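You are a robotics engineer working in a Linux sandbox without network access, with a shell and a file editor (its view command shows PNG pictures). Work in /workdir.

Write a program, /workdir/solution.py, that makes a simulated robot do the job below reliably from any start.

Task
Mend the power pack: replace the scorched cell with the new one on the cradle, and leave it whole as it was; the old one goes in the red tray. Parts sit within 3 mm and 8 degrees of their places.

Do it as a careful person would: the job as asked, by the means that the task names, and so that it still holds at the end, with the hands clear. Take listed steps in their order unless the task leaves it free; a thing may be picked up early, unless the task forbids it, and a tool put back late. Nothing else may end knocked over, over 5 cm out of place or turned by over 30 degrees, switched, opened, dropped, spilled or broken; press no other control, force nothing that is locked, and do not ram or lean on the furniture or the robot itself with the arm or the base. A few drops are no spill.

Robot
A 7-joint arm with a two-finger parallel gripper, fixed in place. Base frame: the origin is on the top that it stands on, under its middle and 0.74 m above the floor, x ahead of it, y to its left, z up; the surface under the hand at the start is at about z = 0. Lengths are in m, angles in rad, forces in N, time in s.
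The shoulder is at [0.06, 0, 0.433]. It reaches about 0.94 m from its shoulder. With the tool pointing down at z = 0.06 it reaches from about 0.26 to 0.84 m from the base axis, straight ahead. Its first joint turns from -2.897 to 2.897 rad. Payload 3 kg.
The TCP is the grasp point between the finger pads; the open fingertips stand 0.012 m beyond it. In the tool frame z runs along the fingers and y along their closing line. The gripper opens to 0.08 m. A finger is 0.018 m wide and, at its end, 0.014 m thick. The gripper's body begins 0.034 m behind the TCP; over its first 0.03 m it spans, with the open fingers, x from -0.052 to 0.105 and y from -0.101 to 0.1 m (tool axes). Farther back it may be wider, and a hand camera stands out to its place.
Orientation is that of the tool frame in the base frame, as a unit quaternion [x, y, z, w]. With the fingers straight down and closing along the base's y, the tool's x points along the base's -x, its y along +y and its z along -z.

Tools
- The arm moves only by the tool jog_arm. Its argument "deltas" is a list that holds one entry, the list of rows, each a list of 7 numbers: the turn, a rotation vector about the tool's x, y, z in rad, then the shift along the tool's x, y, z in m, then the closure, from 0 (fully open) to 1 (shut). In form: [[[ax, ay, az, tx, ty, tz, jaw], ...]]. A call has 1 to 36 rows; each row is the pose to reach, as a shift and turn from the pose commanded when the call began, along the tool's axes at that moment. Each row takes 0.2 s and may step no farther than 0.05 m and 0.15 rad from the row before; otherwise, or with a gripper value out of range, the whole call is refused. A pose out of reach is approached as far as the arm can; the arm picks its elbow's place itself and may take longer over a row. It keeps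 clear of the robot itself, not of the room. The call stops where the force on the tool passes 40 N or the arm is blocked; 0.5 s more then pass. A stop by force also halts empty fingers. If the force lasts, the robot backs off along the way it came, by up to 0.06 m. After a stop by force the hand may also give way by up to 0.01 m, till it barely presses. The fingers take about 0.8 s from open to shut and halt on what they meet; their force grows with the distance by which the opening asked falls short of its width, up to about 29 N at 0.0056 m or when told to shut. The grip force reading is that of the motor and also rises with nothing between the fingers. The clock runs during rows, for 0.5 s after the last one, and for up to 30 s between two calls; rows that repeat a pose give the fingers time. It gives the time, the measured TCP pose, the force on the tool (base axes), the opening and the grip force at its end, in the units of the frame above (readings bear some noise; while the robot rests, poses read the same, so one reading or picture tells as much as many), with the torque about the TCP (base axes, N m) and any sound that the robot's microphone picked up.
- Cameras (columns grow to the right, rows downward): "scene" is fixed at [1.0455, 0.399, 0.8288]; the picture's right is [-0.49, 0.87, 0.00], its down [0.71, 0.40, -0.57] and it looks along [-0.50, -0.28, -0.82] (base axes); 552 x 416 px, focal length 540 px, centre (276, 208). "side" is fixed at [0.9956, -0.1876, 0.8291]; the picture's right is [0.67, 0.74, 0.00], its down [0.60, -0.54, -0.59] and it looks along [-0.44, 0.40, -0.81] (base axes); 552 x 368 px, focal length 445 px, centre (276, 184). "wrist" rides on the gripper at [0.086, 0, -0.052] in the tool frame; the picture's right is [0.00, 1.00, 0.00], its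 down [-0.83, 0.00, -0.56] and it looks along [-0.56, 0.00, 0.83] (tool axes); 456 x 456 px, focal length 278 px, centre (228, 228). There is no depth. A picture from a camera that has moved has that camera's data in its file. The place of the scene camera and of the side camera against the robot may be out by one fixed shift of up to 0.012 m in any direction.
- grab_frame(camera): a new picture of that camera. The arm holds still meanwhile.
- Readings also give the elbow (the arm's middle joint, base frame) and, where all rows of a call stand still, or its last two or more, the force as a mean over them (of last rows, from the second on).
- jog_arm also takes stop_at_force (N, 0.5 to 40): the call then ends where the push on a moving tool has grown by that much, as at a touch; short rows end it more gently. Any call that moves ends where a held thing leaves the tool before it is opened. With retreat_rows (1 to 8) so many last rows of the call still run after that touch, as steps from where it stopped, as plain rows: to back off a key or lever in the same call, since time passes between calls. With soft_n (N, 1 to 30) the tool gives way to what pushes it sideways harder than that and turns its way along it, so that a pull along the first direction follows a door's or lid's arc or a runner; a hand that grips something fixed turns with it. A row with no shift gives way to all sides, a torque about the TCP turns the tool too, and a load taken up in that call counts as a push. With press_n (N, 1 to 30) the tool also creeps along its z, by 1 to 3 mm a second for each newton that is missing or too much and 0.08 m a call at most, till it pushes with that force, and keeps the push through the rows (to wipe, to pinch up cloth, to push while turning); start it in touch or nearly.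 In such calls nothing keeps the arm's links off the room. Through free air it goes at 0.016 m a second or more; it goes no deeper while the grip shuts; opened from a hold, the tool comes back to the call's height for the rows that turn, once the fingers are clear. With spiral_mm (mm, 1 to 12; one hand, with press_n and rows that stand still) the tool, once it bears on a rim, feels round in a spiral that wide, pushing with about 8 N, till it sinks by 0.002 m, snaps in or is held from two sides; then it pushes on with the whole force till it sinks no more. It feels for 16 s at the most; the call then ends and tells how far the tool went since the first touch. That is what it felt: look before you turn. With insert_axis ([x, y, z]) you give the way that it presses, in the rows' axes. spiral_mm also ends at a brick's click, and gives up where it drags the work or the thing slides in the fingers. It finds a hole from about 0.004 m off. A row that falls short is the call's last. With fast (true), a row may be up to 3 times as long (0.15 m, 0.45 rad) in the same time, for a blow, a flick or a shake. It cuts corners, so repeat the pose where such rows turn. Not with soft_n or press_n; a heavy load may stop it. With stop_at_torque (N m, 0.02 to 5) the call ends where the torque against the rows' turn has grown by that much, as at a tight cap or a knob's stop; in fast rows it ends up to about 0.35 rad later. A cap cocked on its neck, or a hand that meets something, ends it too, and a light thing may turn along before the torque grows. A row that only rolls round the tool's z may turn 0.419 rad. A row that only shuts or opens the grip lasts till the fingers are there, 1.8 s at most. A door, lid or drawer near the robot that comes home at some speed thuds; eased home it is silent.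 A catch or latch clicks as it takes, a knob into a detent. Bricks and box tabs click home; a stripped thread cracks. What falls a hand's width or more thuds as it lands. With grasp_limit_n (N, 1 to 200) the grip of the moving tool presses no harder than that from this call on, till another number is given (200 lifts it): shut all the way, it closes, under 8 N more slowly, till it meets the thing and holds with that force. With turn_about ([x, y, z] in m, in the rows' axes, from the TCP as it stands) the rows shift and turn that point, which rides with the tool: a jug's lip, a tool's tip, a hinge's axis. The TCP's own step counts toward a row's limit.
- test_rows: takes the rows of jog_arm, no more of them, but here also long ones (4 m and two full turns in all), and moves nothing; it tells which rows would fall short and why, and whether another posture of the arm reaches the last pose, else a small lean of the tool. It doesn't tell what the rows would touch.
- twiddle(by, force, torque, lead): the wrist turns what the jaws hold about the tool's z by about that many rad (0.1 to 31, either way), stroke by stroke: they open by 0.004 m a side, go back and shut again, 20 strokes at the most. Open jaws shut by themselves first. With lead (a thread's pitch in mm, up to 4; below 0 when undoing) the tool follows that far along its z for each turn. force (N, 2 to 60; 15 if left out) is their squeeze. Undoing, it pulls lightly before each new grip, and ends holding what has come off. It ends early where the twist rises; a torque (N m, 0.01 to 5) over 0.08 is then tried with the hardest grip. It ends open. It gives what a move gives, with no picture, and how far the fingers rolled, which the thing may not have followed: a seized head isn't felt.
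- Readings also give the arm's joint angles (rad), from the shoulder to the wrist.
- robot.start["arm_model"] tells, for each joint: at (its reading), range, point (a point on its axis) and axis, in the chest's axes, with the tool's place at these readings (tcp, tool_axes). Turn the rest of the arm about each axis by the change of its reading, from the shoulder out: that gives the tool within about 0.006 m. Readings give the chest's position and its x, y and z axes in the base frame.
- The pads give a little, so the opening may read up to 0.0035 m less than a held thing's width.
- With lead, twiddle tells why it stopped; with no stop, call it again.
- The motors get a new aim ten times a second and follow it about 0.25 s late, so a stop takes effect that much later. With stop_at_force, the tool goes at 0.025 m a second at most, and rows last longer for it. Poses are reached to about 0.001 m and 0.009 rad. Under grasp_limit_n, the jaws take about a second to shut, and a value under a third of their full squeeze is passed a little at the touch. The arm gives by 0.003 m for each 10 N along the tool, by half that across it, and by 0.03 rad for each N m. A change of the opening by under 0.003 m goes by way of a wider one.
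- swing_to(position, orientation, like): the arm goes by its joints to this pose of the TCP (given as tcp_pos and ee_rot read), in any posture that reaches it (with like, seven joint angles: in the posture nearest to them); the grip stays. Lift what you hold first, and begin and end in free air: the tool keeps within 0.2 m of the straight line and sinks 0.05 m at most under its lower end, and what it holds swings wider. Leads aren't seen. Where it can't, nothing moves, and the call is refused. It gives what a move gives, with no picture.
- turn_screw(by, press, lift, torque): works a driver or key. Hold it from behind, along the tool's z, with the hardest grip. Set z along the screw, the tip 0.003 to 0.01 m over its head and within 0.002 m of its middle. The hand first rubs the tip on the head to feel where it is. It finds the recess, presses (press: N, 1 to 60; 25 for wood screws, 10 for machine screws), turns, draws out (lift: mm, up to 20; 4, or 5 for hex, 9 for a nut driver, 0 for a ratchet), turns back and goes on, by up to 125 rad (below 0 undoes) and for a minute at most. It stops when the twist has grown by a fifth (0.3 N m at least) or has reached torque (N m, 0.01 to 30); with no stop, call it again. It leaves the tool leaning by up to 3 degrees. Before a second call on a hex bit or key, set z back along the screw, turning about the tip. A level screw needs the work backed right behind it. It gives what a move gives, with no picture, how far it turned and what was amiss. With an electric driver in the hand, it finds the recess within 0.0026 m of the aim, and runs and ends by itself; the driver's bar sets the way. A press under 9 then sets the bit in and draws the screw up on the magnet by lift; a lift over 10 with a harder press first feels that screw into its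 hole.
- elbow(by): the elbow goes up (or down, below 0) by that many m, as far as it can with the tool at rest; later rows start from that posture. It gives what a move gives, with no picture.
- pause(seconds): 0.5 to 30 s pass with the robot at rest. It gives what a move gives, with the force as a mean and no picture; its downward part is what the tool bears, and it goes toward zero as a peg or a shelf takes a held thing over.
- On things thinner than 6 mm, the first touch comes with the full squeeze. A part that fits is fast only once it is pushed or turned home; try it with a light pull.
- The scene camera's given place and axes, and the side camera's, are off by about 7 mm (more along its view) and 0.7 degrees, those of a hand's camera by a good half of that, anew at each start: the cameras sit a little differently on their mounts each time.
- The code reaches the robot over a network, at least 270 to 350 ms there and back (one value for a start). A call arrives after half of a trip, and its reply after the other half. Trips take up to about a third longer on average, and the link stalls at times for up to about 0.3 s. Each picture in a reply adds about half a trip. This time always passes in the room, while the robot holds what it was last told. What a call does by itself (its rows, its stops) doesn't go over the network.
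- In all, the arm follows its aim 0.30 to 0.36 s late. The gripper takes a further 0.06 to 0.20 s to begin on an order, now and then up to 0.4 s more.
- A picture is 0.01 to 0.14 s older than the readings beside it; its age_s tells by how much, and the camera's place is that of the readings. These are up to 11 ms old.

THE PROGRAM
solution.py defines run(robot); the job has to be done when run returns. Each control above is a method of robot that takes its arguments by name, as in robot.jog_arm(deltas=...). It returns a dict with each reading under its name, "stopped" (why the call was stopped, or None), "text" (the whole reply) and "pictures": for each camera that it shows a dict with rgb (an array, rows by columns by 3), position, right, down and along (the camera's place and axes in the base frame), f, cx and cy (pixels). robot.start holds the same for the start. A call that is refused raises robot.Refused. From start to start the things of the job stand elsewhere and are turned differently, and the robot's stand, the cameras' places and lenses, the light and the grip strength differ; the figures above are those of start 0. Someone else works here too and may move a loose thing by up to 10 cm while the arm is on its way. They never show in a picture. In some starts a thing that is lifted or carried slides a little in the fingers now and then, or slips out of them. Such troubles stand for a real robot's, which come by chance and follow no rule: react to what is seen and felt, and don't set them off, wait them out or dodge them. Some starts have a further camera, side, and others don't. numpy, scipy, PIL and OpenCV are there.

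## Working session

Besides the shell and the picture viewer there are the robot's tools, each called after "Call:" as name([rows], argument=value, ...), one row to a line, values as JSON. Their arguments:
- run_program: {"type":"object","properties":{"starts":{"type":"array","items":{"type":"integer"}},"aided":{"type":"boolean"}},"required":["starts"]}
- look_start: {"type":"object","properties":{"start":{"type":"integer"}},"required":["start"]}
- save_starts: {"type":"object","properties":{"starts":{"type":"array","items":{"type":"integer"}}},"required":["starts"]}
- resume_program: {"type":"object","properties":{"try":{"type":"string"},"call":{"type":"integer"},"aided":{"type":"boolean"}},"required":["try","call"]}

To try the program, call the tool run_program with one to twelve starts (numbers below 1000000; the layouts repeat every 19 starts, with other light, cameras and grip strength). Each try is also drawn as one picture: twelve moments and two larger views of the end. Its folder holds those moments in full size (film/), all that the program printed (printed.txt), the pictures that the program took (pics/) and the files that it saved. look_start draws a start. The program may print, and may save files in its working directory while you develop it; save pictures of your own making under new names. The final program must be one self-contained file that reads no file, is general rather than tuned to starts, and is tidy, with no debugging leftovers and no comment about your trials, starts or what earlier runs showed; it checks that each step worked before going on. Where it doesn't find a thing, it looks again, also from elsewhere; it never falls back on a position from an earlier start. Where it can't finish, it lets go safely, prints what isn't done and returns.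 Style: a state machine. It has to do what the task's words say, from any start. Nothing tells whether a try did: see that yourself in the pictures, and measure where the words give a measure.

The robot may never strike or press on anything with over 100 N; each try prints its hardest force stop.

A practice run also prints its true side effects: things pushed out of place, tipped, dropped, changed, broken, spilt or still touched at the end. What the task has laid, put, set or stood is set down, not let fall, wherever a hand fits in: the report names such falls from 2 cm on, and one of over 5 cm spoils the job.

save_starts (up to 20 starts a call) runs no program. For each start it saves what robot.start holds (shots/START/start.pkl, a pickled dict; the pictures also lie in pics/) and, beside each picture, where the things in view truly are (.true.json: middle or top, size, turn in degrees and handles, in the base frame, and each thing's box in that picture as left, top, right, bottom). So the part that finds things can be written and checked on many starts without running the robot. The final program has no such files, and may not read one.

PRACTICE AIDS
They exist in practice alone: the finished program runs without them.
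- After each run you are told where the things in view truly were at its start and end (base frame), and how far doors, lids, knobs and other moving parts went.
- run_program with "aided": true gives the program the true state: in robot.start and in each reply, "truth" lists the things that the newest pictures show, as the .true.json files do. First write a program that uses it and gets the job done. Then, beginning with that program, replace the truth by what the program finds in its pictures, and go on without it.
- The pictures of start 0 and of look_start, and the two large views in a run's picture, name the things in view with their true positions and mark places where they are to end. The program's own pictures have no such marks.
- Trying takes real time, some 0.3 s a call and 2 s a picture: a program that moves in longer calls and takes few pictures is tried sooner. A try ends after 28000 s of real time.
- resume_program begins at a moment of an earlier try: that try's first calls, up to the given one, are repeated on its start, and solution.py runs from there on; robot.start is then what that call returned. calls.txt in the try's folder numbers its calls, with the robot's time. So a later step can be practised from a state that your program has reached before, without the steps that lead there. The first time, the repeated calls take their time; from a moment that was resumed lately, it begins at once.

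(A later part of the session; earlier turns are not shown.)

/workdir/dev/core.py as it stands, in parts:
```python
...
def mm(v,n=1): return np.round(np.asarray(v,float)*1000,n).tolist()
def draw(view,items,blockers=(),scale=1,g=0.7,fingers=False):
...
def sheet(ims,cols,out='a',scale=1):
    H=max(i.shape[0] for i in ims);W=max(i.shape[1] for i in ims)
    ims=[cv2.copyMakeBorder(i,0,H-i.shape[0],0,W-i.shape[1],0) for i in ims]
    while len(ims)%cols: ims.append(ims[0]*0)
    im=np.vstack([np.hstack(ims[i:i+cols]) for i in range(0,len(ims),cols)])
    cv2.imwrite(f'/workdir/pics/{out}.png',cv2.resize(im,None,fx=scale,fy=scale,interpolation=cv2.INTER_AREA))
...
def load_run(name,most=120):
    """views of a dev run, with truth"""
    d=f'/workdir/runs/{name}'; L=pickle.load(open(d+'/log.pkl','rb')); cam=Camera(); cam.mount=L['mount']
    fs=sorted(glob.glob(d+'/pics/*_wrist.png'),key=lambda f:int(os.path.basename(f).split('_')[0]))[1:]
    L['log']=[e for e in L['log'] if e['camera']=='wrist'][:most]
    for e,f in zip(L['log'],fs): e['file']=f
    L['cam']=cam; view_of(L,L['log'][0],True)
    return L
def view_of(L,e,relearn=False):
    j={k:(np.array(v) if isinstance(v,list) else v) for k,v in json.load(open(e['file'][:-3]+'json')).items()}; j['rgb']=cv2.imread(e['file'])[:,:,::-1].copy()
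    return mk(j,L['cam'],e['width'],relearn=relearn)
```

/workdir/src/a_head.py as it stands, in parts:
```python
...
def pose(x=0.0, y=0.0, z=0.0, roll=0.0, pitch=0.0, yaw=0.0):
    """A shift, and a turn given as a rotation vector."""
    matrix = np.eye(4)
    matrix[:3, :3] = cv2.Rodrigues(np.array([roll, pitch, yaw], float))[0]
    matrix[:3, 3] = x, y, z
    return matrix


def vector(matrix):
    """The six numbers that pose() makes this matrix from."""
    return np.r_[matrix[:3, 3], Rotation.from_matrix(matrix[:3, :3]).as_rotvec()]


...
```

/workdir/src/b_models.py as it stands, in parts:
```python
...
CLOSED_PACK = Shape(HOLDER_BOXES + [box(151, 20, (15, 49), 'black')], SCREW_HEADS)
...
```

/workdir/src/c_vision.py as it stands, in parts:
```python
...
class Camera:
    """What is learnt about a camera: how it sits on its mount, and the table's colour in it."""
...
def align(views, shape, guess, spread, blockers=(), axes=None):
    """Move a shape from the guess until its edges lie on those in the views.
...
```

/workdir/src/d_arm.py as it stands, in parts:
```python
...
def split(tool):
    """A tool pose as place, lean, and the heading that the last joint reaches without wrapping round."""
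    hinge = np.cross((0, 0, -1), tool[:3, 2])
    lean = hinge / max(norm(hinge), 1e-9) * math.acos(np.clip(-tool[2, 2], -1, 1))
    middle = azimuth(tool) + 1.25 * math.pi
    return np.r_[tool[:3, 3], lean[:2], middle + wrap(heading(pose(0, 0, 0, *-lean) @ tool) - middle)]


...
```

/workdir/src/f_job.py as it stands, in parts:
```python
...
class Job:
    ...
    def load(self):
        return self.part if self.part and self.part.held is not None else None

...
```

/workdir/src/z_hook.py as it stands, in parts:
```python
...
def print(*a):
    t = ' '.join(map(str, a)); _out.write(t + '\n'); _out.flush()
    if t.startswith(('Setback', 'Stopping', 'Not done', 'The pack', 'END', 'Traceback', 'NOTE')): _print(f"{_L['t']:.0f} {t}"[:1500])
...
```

View /workdir/start0/pics/000_scene.png

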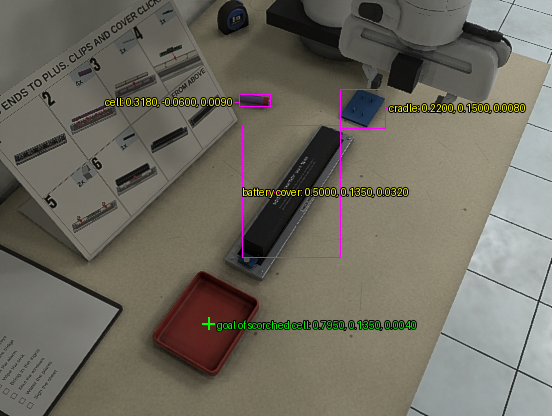

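```bash
cd /workdir && python3 -c "
import pickle,numpy as np
s=pickle.load(open('shots/0/start.pkl','rb'))
print(s.keys()); m=s['arm_model']
import pprint; pprint.pprint(m,width=160,compact=True)
"; cat dev/t3.py; cat dev/t5.py; cat dev/t4.py; ls runs
```

```text
dict_keys(['stopped', 'text', 'time', 'tcp_pos', 'ee_rot', 'ft_force', 'moment', 'width', 'gripper_force', 'joint angles', 'elbow', 'chest position', 'chest axes', 'pictures', 'arm_model'])
{'at': [0.5997, 0.04014, 0.00436, 2.33263, -0.00035, 0.76882, 0.60423],
 'axis': [[0.0, 0.0, 1.0], [-0.5644, 0.8255, 0.0], [0.0331, 0.0227, 0.9992], [-0.568, 0.823, 0.0002], [0.5721, 0.395, -0.7188], [-0.5682, 0.8229, 0.0],
          [0.0, 0.0, -1.0]],
 'point': [[0.06, 0.0, 0.0], [0.06, 0.0, 0.0], [0.0705, 0.0072, 0.3158], [0.1383, 0.054, 0.3125], [0.4068, 0.2393, 0.0938], [0.4068, 0.2393, 0.0938],
           [0.4792, 0.2893, -0.0132]],
 'range': [[-2.86234, 2.86234], [-1.72788, 1.72788], [-2.86234, 2.86234], [0.10472, 3.03687], [-2.86234, 2.86234], [-0.57596, 3.12414], [-3.64774, 2.07694]],
 'slides': [False, False, False, False, False, False, False],
 'tcp': [0.4792, 0.2893, -0.1132],
 'tool_axes': [[-1.0, 0.0, 0.0], [0.0, 1.0, 0.0], [0.0, 0.0, -1.0]]}
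from core import *
d='/workdir/runs/017_start10'; fs=sorted(glob.glob(d+'/pics/*_wrist.png'))[1:10]
L=dict(cam=Camera()); vs=[view_of(L,dict(file=f,width=.0798),i==0) for i,f in enumerate(fs)]
P=pose(.5,.135,0,yaw=math.pi); rng=np.random.default_rng(0); ims=[]
for k in range(6):
    L['cam'].mount=np.eye(4); g=P@pose(*rng.uniform(-.005,.005,2))
    for sh,tu,z in((.008,.015,.014),(.003,.005,.003)):
        f=align(vs[4:],CLOSED_PACK,g,(sh,sh,0,0,0,tu,sh,sh,z,tu,tu,tu)); g=f.pose; L['cam'].mount=L['cam'].mount@f.mount
    print(round(f.support,2),mm(vector(inv(P)@g)),mm(vector(L['cam'].mount)))
sheet([draw(v,[(CLOSED_PACK,g)],fingers=True) for v in vs[3:]],3)
print(open(d+'/log.txt').read()[:100]); print(open(d+'/pics/000_wrist.json').read()); print(pickle.load(open('../shots/10/start.pkl','rb'))['tcp_pos'])
from core import *
from t4 import true_of
import sys
RUNS=[os.path.basename(os.path.dirname(f)) for f in sorted(glob.glob('../runs/%s_*/log.pkl'%(sys.argv[2] if len(sys.argv)>2 else '017')))]
def cell(p,w='purple'):
    R,e0,e1,re,b0,b1,d0,r0,d1,r1=p
    def rod(a,b,m,n): return [((x*X_AXIS+R*outward(an))/1000,0.003*X_AXIS,(outward(an-math.pi/24),outward(an+math.pi/24)),False,m) for an in np.arange(24)*math.pi/12 for x in np.linspace(a,b,n)]
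    return Shape([],rod(-30,18,w,16)+rod(22,28.5,'red',3)+ring_edges(e0,re,'end')+ring_edges(e1,re,'end')+ring_edges(b0,R,'band')+ring_edges(b1,R,'band')+ring_edges(d0,r0,'disc')+ring_edges(d1,r1,'disc'),cores=[box((-32,31),6.3,6.3)])
def clip(p):
    a,b,top,bot,t=p
    return Shape([box(a,b,(top-t,top),'steel'),box(a,(b-t,b),(bot,top-t),'steel'),box(a,(t-b,-b),(bot,top-t),'steel')])
def ret(p):
    a,b,top,bot,ba,bb,bt,ca,cb,ct=p
    return Shape([box(a,b,(bot,top),'cream'),box(ba,bb,(top,bt),'green'),box(ca,cb,(bt,ct),'black')]+[box((s*u,s*v),4,(bt,bt+1.2),'black') for s in(-1,1) for u,v in((22,30),(38,44))])
def cover(p): return Shape([box(p[0],p[1],(p[3],p[2]),'black')])
K={'cell':(cell,[9.25,-32.2,31.2,9,20,30.5,-32.5,7,32.5,4],'new cell','cell',0),'clip':(clip,[9.01,14.5,11.5,-11.5,1.2],'clip','steel clip',0),
   'ret':(ret,[147.1,12.01,4.5,-4.5,55.1,8.01,6.3,15.01,7.01,14.5],'retainer','cell retainer',-.0015),'cover':(cover,[151.1,20.01,17,-17.01],'cover','battery cover',0)}
build,p,part,name,dz=K[sys.argv[1]]; p=np.array(p,float); p0=p.copy()
D=[]
for r in RUNS:
    L=load_run(r,75); n={}
    for e in L['log']:
        if e['part']==part and e['state'] in('locate','lift','set_down','insert','verify'):
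            n[e['state']]=n.get(e['state'],0)+1
            if n[e['state']]>3: continue
            v=view_of(L,e); T,t=true_of(L,e,name,v.tool)
            if T is None or norm((T-v.tool)[:2,3])>(0.1 if part in('cover','retainer') else .045) or (t['tilt']>1 and part!='new cell') or t['foot_top_z'][1]-t['foot_top_z'][0]>0.027+.01*(part=='cover'): continue
            T=raised(T,dz)
            if e['state']=='locate' and T[2,3]<.02: T=at_height(T,{'cell':.00925,'clip':.0115,'ret':.0045,'cover':.017}[sys.argv[1]])
            del v.rgb; D.append([v,T,e['state'],r,T,L['pack']])
print(len(D))
sig=np.array([.0004,.0004,.0004,.004,.004,.005])
for it in range(4):
    sh=build(p); shs=[build(p+0.002*u) for u in np.eye(len(p))]; assert all(len(s.edges)==len(sh.edges) for s in shs)
    sh.edges['material'][:]=sh.edges['material']; A=np.eye(len(p))*4; b=4*(p0-p); out={}
    for d in D:
        v,T,st,r,cur,pack=d
        f=align([v],sh,cur,(.002,.001,.002,.003,.02,.01)) if it==0 else Fit(cur,1,None); cur=f.pose
        ed=visible_edges(v,sh,cur,()); idx=np.array([np.flatnonzero((sh.edges['point']==q).all(1))[0] for q in ed['point']])
        dr=lambda pts,pl=cur:v.project(apply(pl,pts)); px=dr(ed['point']); sp=(dr(ed['point']+.01*ed['span'])-px)*100; ln=norm(sp,axis=1); nm=sp[:,::-1]*(1,-1)/ln[:,None]
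        nm[((dr(ed['point']+1e-4*ed['faces'].sum(1))-px)*nm).sum(1)<0]*=-1
        pk,w=edge_candidates(v,ed,px,nm,4); pull=w*np.exp(-.5*(pk/1.3)**2); m=pull.argmax(1); rr=np.arange(len(m)); res=pk[rr,m]; W=pull[rr,m]*np.minimum(ln/6,1)
        Jp=np.column_stack([((dr(ed['point'],cur@pose(*.01*u*sig))-px)*nm).sum(1)*100 for u in np.eye(6)])
        Js=np.column_stack([((dr(s.edges['point'][idx])-px)*nm).sum(1)/.002 for s in shs])
        st0=vector(inv(T)@cur)/sig; H=(Jp.T*W)@Jp+np.eye(6); g=(Jp.T*W)@res-st0; C=(Jp.T*W)@Js
        A+=(Js.T*W)@Js-C.T@np.linalg.solve(H,C); b+=(Js.T*W)@res-C.T@np.linalg.solve(H,g); d[4]=cur@pose(*np.linalg.solve(H,g)*sig)
    p=p+np.linalg.solve(A,b); print(np.round(p,2))
for q,nm in((p0,'old'),(p,'new')):
    sh=build(q); out={}
    for v,T,st,r,cur,pack in D:
        sp=(.004,.004,.004,0,.04,.02) if st in('locate','verify') else (.006*(part!='cover'),.0005,.01,.003,.12,.006)
        f=align([v],sh,T,sp); e=vector(inv(T)@f.pose); s=np.sign((inv(v.tool)@T)[0,0]); out.setdefault(st,[]).append(np.r_[e*(s,s,1,s,s,1),f.support/10])
    for st,o in out.items(): o=np.array(o); print(nm,st,len(o),'med',mm(np.median(o,0)),'sd',mm(o.std(0)))
from core import *
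import sys
def crop(im,view,place,h=80,sc=1):
    u=view.project(place[:3,3][None])[0]; x,y=[int(np.clip(c*sc,h*sc,(456-h)*sc)) for c in u]; return im[y-h*sc:y+h*sc,x-h*sc:x+h*sc]
def true_of(L,e,name,near):
    c=[t for t in e['truth'] if t['name']==name]
    if not c: return None,None
    t=min(c,key=lambda t:norm(np.array(t['centre'])-near[:3,3])); return pose(*L['offset'])@tpose(t),t
if __name__=='__main__':
  ims=[]
  for r in ('017_start0','017_start3','017_start13','017_start14'):
    L=load_run(r)
    for st,part,name,sh in (('lift','new cell','cell',NEW_CELL),('locate','new cell','cell',NEW_CELL),('lift','scorched cell','scorched cell',OLD_CELL)):
        e=[e for e in L['log'] if e['state']==st and e['part']==part][0]; v=view_of(L,e); T,t=true_of(L,e,name,v.tool)
        ims.append(crop(draw(v,[(sh,T)],scale=3),v,T@pose(0.008 if (inv(v.tool)@T)[0,0]>0 else -0.008),75,3))
  sheet(ims,4)
002_start1
003_start0
004_start0
005_start0
006_start0
007_start0
008_start10
009_start4
009_start6
011_start0
011_start1
011_start3
011_start4
011_start7
011_start8
012_start4
013_start0
013_start4
014_start2
015_start0
016_start0
017_start0
017_start1
017_start10
017_start13
017_start14
017_start15
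017_start2
017_start3
017_start5
017_start9
018_start0
```

```bash
cd /workdir/dev && cat > t3.py <<'E'
from core import *
import sys
for d in sorted(glob.glob('/workdir/runs/017_*')):
    fs=sorted(glob.glob(d+'/pics/*_wrist.png'),key=lambda f:int(os.path.basename(f).split('_')[0]))[1:10]
    L=dict(cam=Camera()); vs=[view_of(L,dict(file=f,width=.0798),i==0) for i,f in enumerate(fs)]
    st=d.split('start')[1]
    t=[t for t in json.load(open(f'../shots/{st}/pics/000_scene.true.json'))['things'] if t['name']=='battery cover'][0] if 0 else None
    P=pose(.5,.135,0,yaw=math.pi)
    try: P=pickle.load(open(d+'/log.pkl','rb'))['pack']
    except Exception: pass
    P=align(vs[:4],CLOSED_PACK,P,(0.03,0.03,0,0,0,0.07)).pose
    out=[];t0=time.time()
    for z in (0,-.008,.008):
        L['cam'].mount=pose(z=z); g=P
        for sh,tu in((.008,.015),(.002,.005)):
            f=align(vs[4:],CLOSED_PACK,g,(sh,sh,0,0,0,tu,sh,sh,sh,tu,tu,tu)); g=f.pose; L['cam'].mount=L['cam'].mount@f.mount
        print(st,z,round(f.support,2),mm(vector(inv(P)@g)[[0,1,5]]),mm(vector(L['cam'].mount)))
    print(time.time()-t0)
E
python3 t3.py
```

```text
0 0 0.9 [-3.1, -2.7, -7.6] [-0.2, 0.1, 0.5, -7.9, -1.2, -1.7]
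0 -0.008 0.9 [-3.1, -2.8, -7.7] [-0.1, 0.1, 0.5, -7.8, -1.2, -1.6]
0 0.008 0.9 [-3.1, -2.8, -7.7] [-0.1, 0.2, 0.5, -7.6, -1.2, -1.6]
4.288587331771851
1 0 0.9 [4.8, 3.3, -2.4] [-1.1, -1.4, -2.2, 4.7, -4.0, -1.7]
1 -0.008 0.9 [4.8, 3.3, -2.4] [-1.2, -1.4, -2.2, 4.7, -3.9, -1.7]
1 0.008 0.9 [4.8, 3.3, -2.4] [-1.2, -1.4, -2.2, 4.7, -3.9, -1.7]
3.7218964099884033
10 0 0.88 [0.4, -1.1, -0.5] [-2.8, 0.9, -8.2, 1.8, 0.7, -1.2]
10 -0.008 0.89 [0.4, -0.9, -0.4] [-2.9, 1.1, -7.9, 2.6, 0.7, -1.1]
10 0.008 0.89 [0.3, -0.9, -0.5] [-2.9, 1.3, -7.7, 3.1, 0.7, -1.2]
3.9308812618255615
13 0 0.91 [3.3, 4.0, 9.3] [-0.9, -1.3, -5.4, 4.5, 4.0, -4.4]
13 -0.008 0.91 [3.3, 4.0, 9.3] [-0.9, -1.3, -5.3, 4.4, 4.0, -4.3]
13 0.008 0.91 [3.3, 4.0, 9.2] [-0.9, -1.2, -5.3, 4.7, 4.0, -4.3]
4.189857482910156
14 0 0.92 [1.7, -0.7, -0.2] [2.4, -0.3, -0.3, 1.9, -3.6, -6.6]
14 -0.008 0.92 [1.7, -0.7, -0.2] [2.4, -0.2, -0.3, 2.5, -3.6, -6.5]
14 0.008 0.92 [1.7, -0.7, -0.2] [2.4, -0.2, -0.3, 2.5, -3.6, -6.5]
3.9074547290802
15 0 0.84 [3.2, -3.9, -0.9] [1.6, -3.9, 2.7, 4.5, 2.8, 1.8]
15 -0.008 0.84 [3.2, -3.9, -0.9] [1.6, -3.9, 2.7, 4.6, 2.9, 1.8]
15 0.008 0.8 [2.4, -2.8, -0.7] [0.4, -3.1, 2.8, 5.1, 3.2, 1.6]
4.258512735366821
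2 0 0.85 [-0.6, 1.8, 3.3] [-0.4, 2.1, 0.5, 7.3, -1.4, -2.3]
2 -0.008 0.85 [-0.6, 1.8, 3.3] [-0.4, 2.1, 0.5, 7.3, -1.5, -2.3]
2 0.008 0.85 [-0.6, 1.8, 3.3] [-0.4, 2.1, 0.5, 7.3, -1.4, -2.3]
3.8022327423095703
3 0 0.85 [0.9, -4.6, -2.3] [1.8, 0.2, 8.1, 8.8, -1.6, 1.2]
3 -0.008 0.58 [7.3, -2.5, -5.2] [1.0, -4.3, -3.3, -14.4, -1.8, -2.8]
3 0.008 0.85 [0.9, -4.6, -2.3] [1.8, 0.2, 8.1, 8.8, -1.6, 1.2]
4.147814750671387
5 0 0.87 [1.7, 1.1, -0.5] [0.1, -3.0, -0.1, -4.0, -3.4, -1.4]
5 -0.008 0.87 [1.7, 1.1, -0.5] [0.1, -3.0, -0.1, -4.1, -3.4, -1.4]
5 0.008 0.87 [1.7, 1.1, -0.5] [0.2, -2.8, -0.2, -3.0, -3.3, -1.3]
4.26399302482605
9 0 0.86 [-1.4, 0.1, -0.7] [3.1, -4.0, -11.8, -6.0, 1.1, 2.5]
9 -0.008 0.85 [-1.5, -0.0, -0.8] [3.2, -4.0, -12.1, -5.7, 1.2, 2.5]
9 0.008 0.79 [-8.0, 6.4, -0.1] [-3.3, 0.7, -7.0, -6.5, 1.0, 1.8]
3.901926040649414
```

```bash
cd /workdir/dev && timeout 500 python3 t5.py ret 017; grep -h -m3 "retainer" ../runs/017_start13/log.txt; python3 - <<'E'
import pickle
L=pickle.load(open('/workdir/runs/017_start13/log.pkl','rb'))
e=[e for e in L['log'] if e['part']=='retainer']
for x in (e[0],e[-3]):
  print(x['state'],x['n'])
  for t in x['truth']:
    if 'retainer' in t['name'] or 'board' in t['name']: print(t)
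E
```

```text
43
[147.55  12.04   6.1   -3.54  55.14   7.99   7.68  14.54   6.93  16.  ]
[147.54  12.05   6.28  -3.37  54.81   7.87   8.53  15.57   6.85  16.61]
[147.53  12.08   5.98  -3.6   54.71   7.81   8.86  16.4    6.78  16.71]
[147.5   12.08   5.86  -3.71  54.69   7.82   8.78  16.43   6.76  16.77]
old locate 13 med [1.0, -0.2, 2.2, 0.0, -1.6, -0.3, 91.2] sd [0.4, 0.4, 0.5, 0.0, 3.5, 2.0, 2.0]
old lift 13 med [0.3, -0.2, 1.8, -0.2, 3.7, 0.4, 81.8] sd [0.4, 0.4, 0.5, 1.4, 3.0, 2.9, 4.4]
old set_down 9 med [0.4, 0.0, 1.6, 0.2, 3.8, 0.9, 81.1] sd [0.5, 0.4, 0.7, 1.2, 8.9, 2.0, 3.6]
old insert 4 med [0.2, -0.3, 1.6, 0.8, -0.0, -3.9, 84.5] sd [0.4, 0.4, 0.2, 2.0, 5.6, 1.8, 2.9]
old verify 4 med [0.7, -0.1, 1.7, 0.0, 1.1, -0.1, 93.4] sd [0.3, 0.3, 0.3, 0.0, 1.5, 2.9, 1.6]
new locate 13 med [0.2, -0.3, -0.3, 0.0, -1.1, -0.1, 89.5] sd [0.5, 0.4, 0.5, 0.0, 3.9, 1.9, 1.5]
new lift 13 med [1.6, -0.2, -0.0, -0.4, 1.1, 1.6, 75.8] sd [0.6, 0.3, 1.1, 2.0, 13.9, 3.5, 9.2]
new set_down 9 med [1.6, 0.0, -0.3, 0.2, -0.6, 1.1, 76.6] sd [0.4, 0.4, 0.5, 1.8, 4.3, 2.0, 3.8]
new insert 4 med [1.8, -0.3, -0.1, 0.8, -3.9, -3.8, 77.4] sd [0.4, 0.4, 0.1, 2.9, 5.5, 0.8, 1.2]
new verify 4 med [0.2, -0.1, -0.4, 0.0, 2.6, -0.0, 90.3] sd [0.3, 0.3, 0.4, 0.0, 2.6, 2.8, 1.3]
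 114.7 c61 locate retainer aside
 117.5 c63 grasp retainer aside
 125.2 c66 lift retainer aside
locate 19
{'name': 'cell retainer', 'centre': [0.329, 0.378, 0.033], 'size': [0.294, 0.024, 0.013], 'yaw': -135.0, 'tilt': 0, 'foot_top_z': [0.027, 0.039]}
{'name': 'protection board', 'centre': [0.329, 0.378, 0.041], 'size': [0.11, 0.016, 0.01], 'yaw': -135.0, 'tilt': 0, 'foot_top_z': [0.036, 0.046]}
lift 44
{'name': 'cell retainer', 'centre': [0.273, 0.619, 0.025], 'size': [0.294, 0.024, 0.013], 'yaw': -135.0, 'tilt': 0, 'foot_top_z': [0.019, 0.032]}
{'name': 'protection board', 'centre': [0.273, 0.619, 0.033], 'size': [0.11, 0.016, 0.01], 'yaw': -135.0, 'tilt': 0, 'foot_top_z': [0.028, 0.038]}
```

```bash
cd /workdir/dev && cat > t7.py <<'E'
from core import *
from t4 import true_of,crop
ims=[]
L=load_run('017_start13')
es=[e for e in L['log'] if e['part']=='retainer']
print([(e['n'],e['state']) for e in es])
for e in (es[0],es[1],es[3]):
    v=view_of(L,e); im=draw(v,[],scale=2,g=0.8); ims.append(im[:,256:656])
sheet(ims,3)
E
python3 t7.py
```

```text
[(19, 'locate'), (20, 'lift'), (21, 'set_down'), (43, 'locate'), (44, 'lift'), (45, 'insert'), (46, 'verify')]
```

View /workdir/pics/a.png

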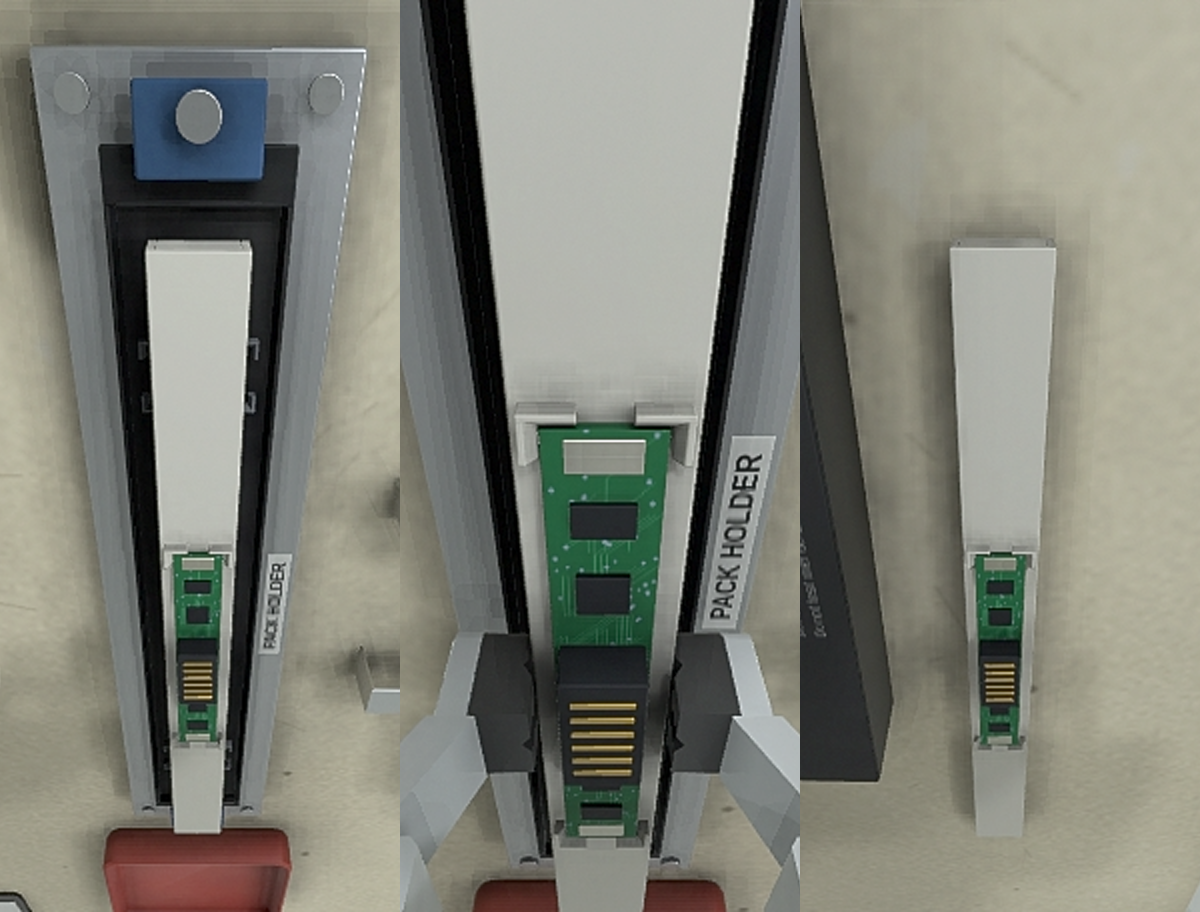

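```bash
cd /workdir && grep -v "^ *heard" runs/017_start13/log.txt | cut -c1-190 | sed -n 1,140p
```

```text
   0.0 c0 survey  
      fit#4 0.65 moved[-0.9 -2.4 0.0 0.0 0.0 16.1]  true-est[3.3 4.4 32.0 yaw 0.5 tilt 0]
  15.7 c9 calibrate  
      fit#9 0.91 moved[3.2 3.9 0.0 0.0 0.0 9.5] (3.2 3.9 0.0 | 0 0 9) true-est[0.1 0.5 32.0 yaw -0.0 tilt 0] mount -0.8 -0.5 -5.5 8.4 4.1 -4.0
      fit#9 0.91 moved[0.1 0.1 0.0 0.0 0.0 -0.1] (0.1 0.1 0.0 | 0 0 -0) true-est[0.0 0.4 32.0 yaw -0.0 tilt 0] mount -0.9 -1.2 -5.3 4.7 4.0 -4.3
  38.5 c19 take_stock  
      side -1 cell (56.0 -224.0 9.0 | 0 0 2115) true-est[8.3 1.0 -0.0 yaw 1.8 tilt 0] tray (-300.0 -0.0 0.0 | 0 0 -0)
  38.5 c19 locate cover aside
      fit#10 0.99 moved[0.1 -0.1 0.0 0.0 0.0 0.2] (0.1 -0.1 32.0 | 0 0 0) true-est[-0.1 0.5 -0.0 yaw -0.0 tilt 0]
  43.4 c21 grasp cover aside
      held -0.4 -0.0 -6.6 -0.0 -0.0 -0.2 w 0.0398
  51.1 c24 lift cover aside
      fit#11 1.00 moved[0.0 -0.2 0.2 0.0 1.3 1.4] (-0.8 0.2 69.6 | 0 0 -1) true-est[-0.6 0.2 -0.6 yaw 0.1 tilt 0]
  54.1 c27 carry cover aside
  58.4 c28 set_down cover aside
      fit#12 1.00 moved[0.0 -0.0 -0.0 0.0 -0.6 0.2] (-20.5 -150.1 37.2 | -5 3 -0) true-est[-0.0 -0.1 -0.2 yaw 0.0 tilt 0]
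      touch 3 at -0.8 0.2 11.9 from goal
  64.7 c32 locate clip aside
      fit#13 0.86 moved[-0.9 -0.1 0.0 0.0 0.0 1.7] (-107.4 -0.1 26.5 | 0 0 2) true-est[0.6 -0.2 0.5 yaw -0.1 tilt 0]
  67.8 c34 grasp clip aside
      held 0.6 -0.0 -7.4 1.1 -2.6 1.3 w 0.0288
  77.5 c39 lift clip aside
      fit#14 0.92 moved[0.5 -0.2 0.9 0.9 -19.3 0.5] (-107.7 -0.2 54.2 | -3 -19 -0) true-est[0.2 0.7 -1.3 yaw 0.0 tilt 0]
  80.5 c42 carry clip aside
  84.6 c43 set_down clip aside
      fit#15 0.59 moved[-0.1 -0.0 -0.1 0.2 -2.6 0.2] (-49.8 -91.6 31.0 | -4 -8 -3) true-est[0.2 0.1 -1.0 yaw 0.1 tilt 1]
      touch 3 at -0.1 -0.4 12.5 from goal
  90.4 c47 locate clip aside
      fit#16 0.86 moved[-0.7 0.1 0.0 0.0 0.0 3.6] (105.8 0.1 26.5 | 0 0 4) true-est[1.0 -0.3 0.5 yaw -0.2 tilt 0]
  93.6 c49 grasp clip aside
      held 0.4 -0.0 -6.5 4.5 0.3 -1.3 w 0.0283
 101.9 c53 lift clip aside
      fit#17 0.95 moved[0.3 -0.2 0.8 -0.1 -21.5 0.1] (105.8 0.5 53.7 | 8 -25 2) true-est[0.2 -0.0 -0.7 yaw -0.1 tilt 0]
 104.9 c56 carry clip aside
 109.0 c57 set_down clip aside
      fit#18 0.61 moved[-0.1 0.0 -0.1 -0.4 -7.6 -0.1] (49.4 -90.0 31.3 | 0 -4 -1) true-est[-0.0 -0.1 -0.3 yaw 0.0 tilt 1]
      touch 3 at -0.2 0.4 12.3 from goal
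 114.7 c61 locate retainer aside
      fit#19 0.87 moved[0.3 -0.2 0.0 0.0 0.0 -0.4] (0.3 -0.2 31.5 | 0 0 -0) true-est[-0.4 0.7 1.5 yaw 0.0 tilt 0]
 117.5 c63 grasp retainer aside
      held 0.6 -0.0 -9.3 -0.8 -1.8 1.1 w 0.0234
 125.2 c66 lift retainer aside
      fit#20 0.87 moved[0.1 -0.2 1.6 -1.3 4.0 2.0] (0.6 -0.4 46.4 | -2 5 -1) true-est[0.0 0.1 -0.4 yaw 0.0 tilt 0]
 126.6 c68 carry retainer aside
 133.2 c69 set_down retainer aside
      fit#21 0.85 moved[-0.2 0.0 -0.3 -1.2 1.9 -0.6] (-130.3 -209.7 27.8 | -2 5 -3) true-est[-0.6 0.2 0.2 yaw 0.2 tilt 0]
      touch 3 at -0.4 0.3 13.5 from goal
 139.2 c73 inspect_cells scorched cell tray
 146.2 c77 locate scorched cell tray
      fit#24 0.86 moved[-1.0 0.1 0.0 0.0 0.0 -2.9] (-36.5 0.1 24.0 | 0 0 -3) true-est[1.0 0.4 -0.0 yaw 0.2 tilt 0]
 149.8 c79 grasp scorched cell tray
      held -0.2 -0.0 -6.8 -1.8 0.8 -1.5 w 0.0177
 158.4 c83 lift scorched cell tray
      fit#25 0.93 moved[2.5 0.0 2.5 0.0 -27.9 -2.2] (-35.0 0.9 50.5 | -2 -26 -8) true-est[-1.9 -0.4 -2.5 yaw 0.4 tilt 1]
 160.0 c85 carry scorched cell tray
 165.9 c86 set_down scorched cell tray
      fit#26 0.97 moved[-0.5 -0.0 -0.2 -0.1 6.1 0.5] (-300.6 1.0 38.0 | -4 4 99) true-est[-1.4 0.3 -2.0 yaw 0.3 tilt 2]
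      touch 3 at -0.3 0.6 14.4 from goal
 171.7 c90 read_polarity new cell seat
 175.3 c92 locate new cell seat
      fit#29 1.00 moved[8.8 0.9 1.5 0.0 -24.5 26.8] (50.7 -216.9 10.5 | 26 -15 2141) true-est[-0.4 0.1 -1.5 yaw 0.3 tilt 0]
 186.4 c97 grasp new cell seat
      held 1.0 -0.0 -8.3 1.3 -0.2 -6.2 w 0.0172
 196.4 c102 lift new cell seat
      fit#30 0.91 moved[0.5 -0.1 0.8 0.1 5.7 6.7] (50.4 -216.8 30.5 | 20 -10 2144) true-est[-0.7 -0.0 -2.5 yaw 0.1 tilt 0]
 197.9 c104 carry new cell seat
 205.0 c106 insert new cell seat
      fit#31 0.86 moved[0.8 -0.0 0.7 0.1 0.4 1.1] (-34.6 -0.6 48.3 | 1 3 -5) true-est[-1.6 0.3 -2.3 yaw 0.3 tilt 1]
      touch 8 at 0.7 0.0 15.8 from goal
 214.6 c114 insert new cell seat
      fit#32 0.81 moved[-6.5 -0.1 0.5 -0.0 66.1 1.6] (-43.0 -0.3 48.8 | -3 61 -0) true-est[5.4 0.0 -2.8 yaw 0.0 tilt 13]
      touch 4 at -3.8 0.2 2.3 from goal
 218.1 c117 insert new cell seat
      fit#33 0.77 moved[0.1 -0.0 0.1 -0.1 -0.9 1.2] (-37.8 -0.3 49.9 | 1 11 1) true-est[5.9 0.1 -2.0 yaw -0.0 tilt 10]
      touch 4 at -1.9 -0.7 6.1 from goal
 221.4 c120 insert new cell seat
      fit#34 0.75 moved[-0.5 -0.0 -0.3 -0.0 -6.9 1.2] (-34.2 0.4 49.1 | 1 -9 -8) true-est[6.5 -0.6 -2.1 yaw -0.6 tilt 9]
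      touch 8 at 0.2 0.2 13.3 from goal
 227.4 c125 insert new cell seat
      fit#35 0.51 moved[-2.2 -0.1 -0.2 0.0 -21.1 -1.2] (-36.7 0.2 49.3 | 0 -20 -1) true-est[8.3 0.2 0.7 yaw 0.0 tilt 20]
      touch 8 at 0.4 -0.7 13.5 from goal
 233.4 c130 insert new cell seat
      fit#36 0.48 moved[-2.2 -0.2 -0.0 0.0 -13.5 -0.3] (-36.5 -0.6 48.7 | 2 -11 3) true-est[8.8 0.3 1.3 yaw -0.2 tilt 20]
      touch 8 at -1.1 0.4 13.2 from goal
 241.9 c137 regrip new cell seat
 241.9 c137 carry new cell aside
 246.4 c138 set_down new cell aside
      fit#37 0.19 moved[1.1 0.5 1.9 -0.0 13.9 -0.1] (-217.8 -100.5 30.6 | 1 15 -1) true-est[14.7 -0.1 7.4 yaw 0.0 tilt 49]
      touch 3 at 0.4 -1.0 23.6 from goal
 252.0 c142 locate new cell seat
      fit#39 0.98 moved[18.3 1.8 1.2 -0.0 -29.3 9.0] (-201.3 -99.2 10.2 | 0 -29 10) true-est[-0.3 -0.0 -1.2 yaw 0.4 tilt 4]
 257.8 c146 grasp new cell seat
      held -1.0 -0.0 -7.8 1.9 -4.1 2.0 w 0.0174
 265.5 c149 lift new cell seat
      fit#40 0.89 moved[0.7 -0.2 1.2 0.1 10.9 1.6] (-201.0 -99.9 31.1 | -0 -20 8) true-est[-1.4 0.0 -2.1 yaw 0.5 tilt 5]
 267.1 c151 carry new cell seat
 271.9 c152 insert new cell seat
      fit#41 0.87 moved[0.7 0.0 0.7 0.1 2.4 0.1] (-34.7 -0.3 48.7 | -3 -2 0) true-est[-1.5 0.0 -2.7 yaw -0.0 tilt 4]
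      touch 8 at 0.7 -0.1 7.0 from goal
 277.4 c156 verify new cell seat
      fit#42 0.90 moved[2.5 -0.6 4.8 -0.0 -40.2 0.1] (-33.0 -0.6 28.8 | -0 -40 0) true-est[-3.2 0.4 -4.8 yaw -0.0 tilt 7]
 281.2 c159 locate retainer seat
      fit#43 0.87 moved[-2.3 0.2 0.0 0.0 0.0 -0.4] (-132.7 -209.5 4.5 | 0 0 -2) true-est[1.7 -0.1 1.5 yaw 0.1 tilt 0]
 285.5 c161 grasp retainer seat
      held -0.7 -0.0 -7.9 -2.6 -1.1 -0.6 w 0.0233
 293.8 c164 lift retainer seat
      fit#44 0.82 moved[2.2 -0.0 1.8 -2.0 7.1 -0.5] (-130.2 -209.5 25.3 | -2 7 -4) true-est[-0.7 -0.0 -0.3 yaw 0.2 tilt 0]
 295.2 c166 carry retainer seat
 300.6 c167 insert retainer seat
      fit#45 0.84 moved[0.2 -0.1 0.2 -2.0 -2.4 1.6] (-0.7 0.9 51.3 | -5 -3 -3) true-est[-0.1 0.3 -0.3 yaw 0.1 tilt 0]
      touch 8 at 0.0 0.1 5.6 from goal
 309.5 c174 verify retainer seat
      fit#46 0.94 moved[0.5 -0.2 1.9 -0.0 2.6 -2.3] (0.5 -0.2 33.4 | -0 3 -2) true-est[-1.3 -0.0 -0.4 yaw 0.1 tilt 0]
 313.6 c177 locate clip seat
      fit#47 0.77 moved[0.3 0.2 0.0 0.0 0.0 -2.6] (50.2 -89.5 11.5 | 0 0 -1) true-est[-0.1 0.1 -0.5 yaw 0.0 tilt 0]
 317.4 c179 grasp clip seat
      held 0.8 -0.0 -7.3 -1.1 2.6 3.2 w 0.0286
 325.1 c182 lift clip seat
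      fit#48 0.59 moved[-0.5 -0.2 0.8 -0.1 -35.4 0.1] (49.4 -89.7 45.5 | -1 -36 -2) true-est[0.7 0.4 -0.5 yaw 0.1 tilt 0]
 328.0 c185 carry clip seat
 331.9 c186 insert clip seat
      fit#49 0.94 moved[-0.1 -0.0 -0.0 0.2 4.5 0.4] (106.2 0.0 55.1 | -2 2 0) true-est[0.5 -0.3 -1.1 yaw -0.0 tilt 2]
      touch 8 at -0.3 -0.1 4.5 from goal
 343.3 c195 verify clip seat
      fit#50 0.87 moved[0.2 -0.1 0.6 0.0 -22.1 2.7] (106.7 -0.1 27.1 | 0 -22 3) true-est[-0.0 -0.1 -0.1 yaw -0.2 tilt 0]
 347.0 c198 locate clip seat
      fit#51 0.77 moved[0.8 0.0 0.0 0.0 0.0 -0.2] (-49.3 -90.3 11.5 | 0 0 -1) true-est[-0.3 0.3 -0.5 yaw 0.1 tilt 0]
 351.4 c200 grasp clip seat
      touch 6 at 0.2 0.7 7.9 from goal
Setback: the fingers met something over the clip.
 357.3 c202 recover clip seat
 360.5 c204 search clip seat
      last (-49.3 -90.3 11.5 | 0 0 -1)
      fit#54 0.81 moved[-0.7 -0.7 0.6 -36.6 53.8 6.4] (-50.0 -91.0 12.1 | -37 54 5) true-est[0.4 1.0 -1.1 yaw -0.2 tilt 0]
      fit#54 0.81 moved[2.3 -0.7 0.6 -36.7 54.0 6.5] (-50.0 -91.0 12.1 | -37 54 5) true-est[0.4 1.0 -1.1 yaw -0.2 tilt 0]
      fit#54 0.50 moved[5.2 0.0 -14.3 -199.5 -262.7 -96.4] (-164.9 -25.1 9.2 | 1 -351 1199) true-est[-23.5 -130.2 1.8 yaw -70.8 tilt 0]
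NOTE clip lies (-49.8 -91.4 11.0 | 0 0 -0) tilt 0 [0.0, 0.023] -> locate true-est[0.4 1.0 -1.1 yaw -0.2 tilt 0]
 372.1 c210 locate clip seat
      fit#56 0.72 moved[1.0 0.9 0.3 46.8 -36.8 -16.7] (-49.0 -90.1 12.4 | 10 17 -12) true-est[-0.6 0.0 -1.4 yaw 0.7 tilt 0]
 380.6 c214 grasp clip seat
```

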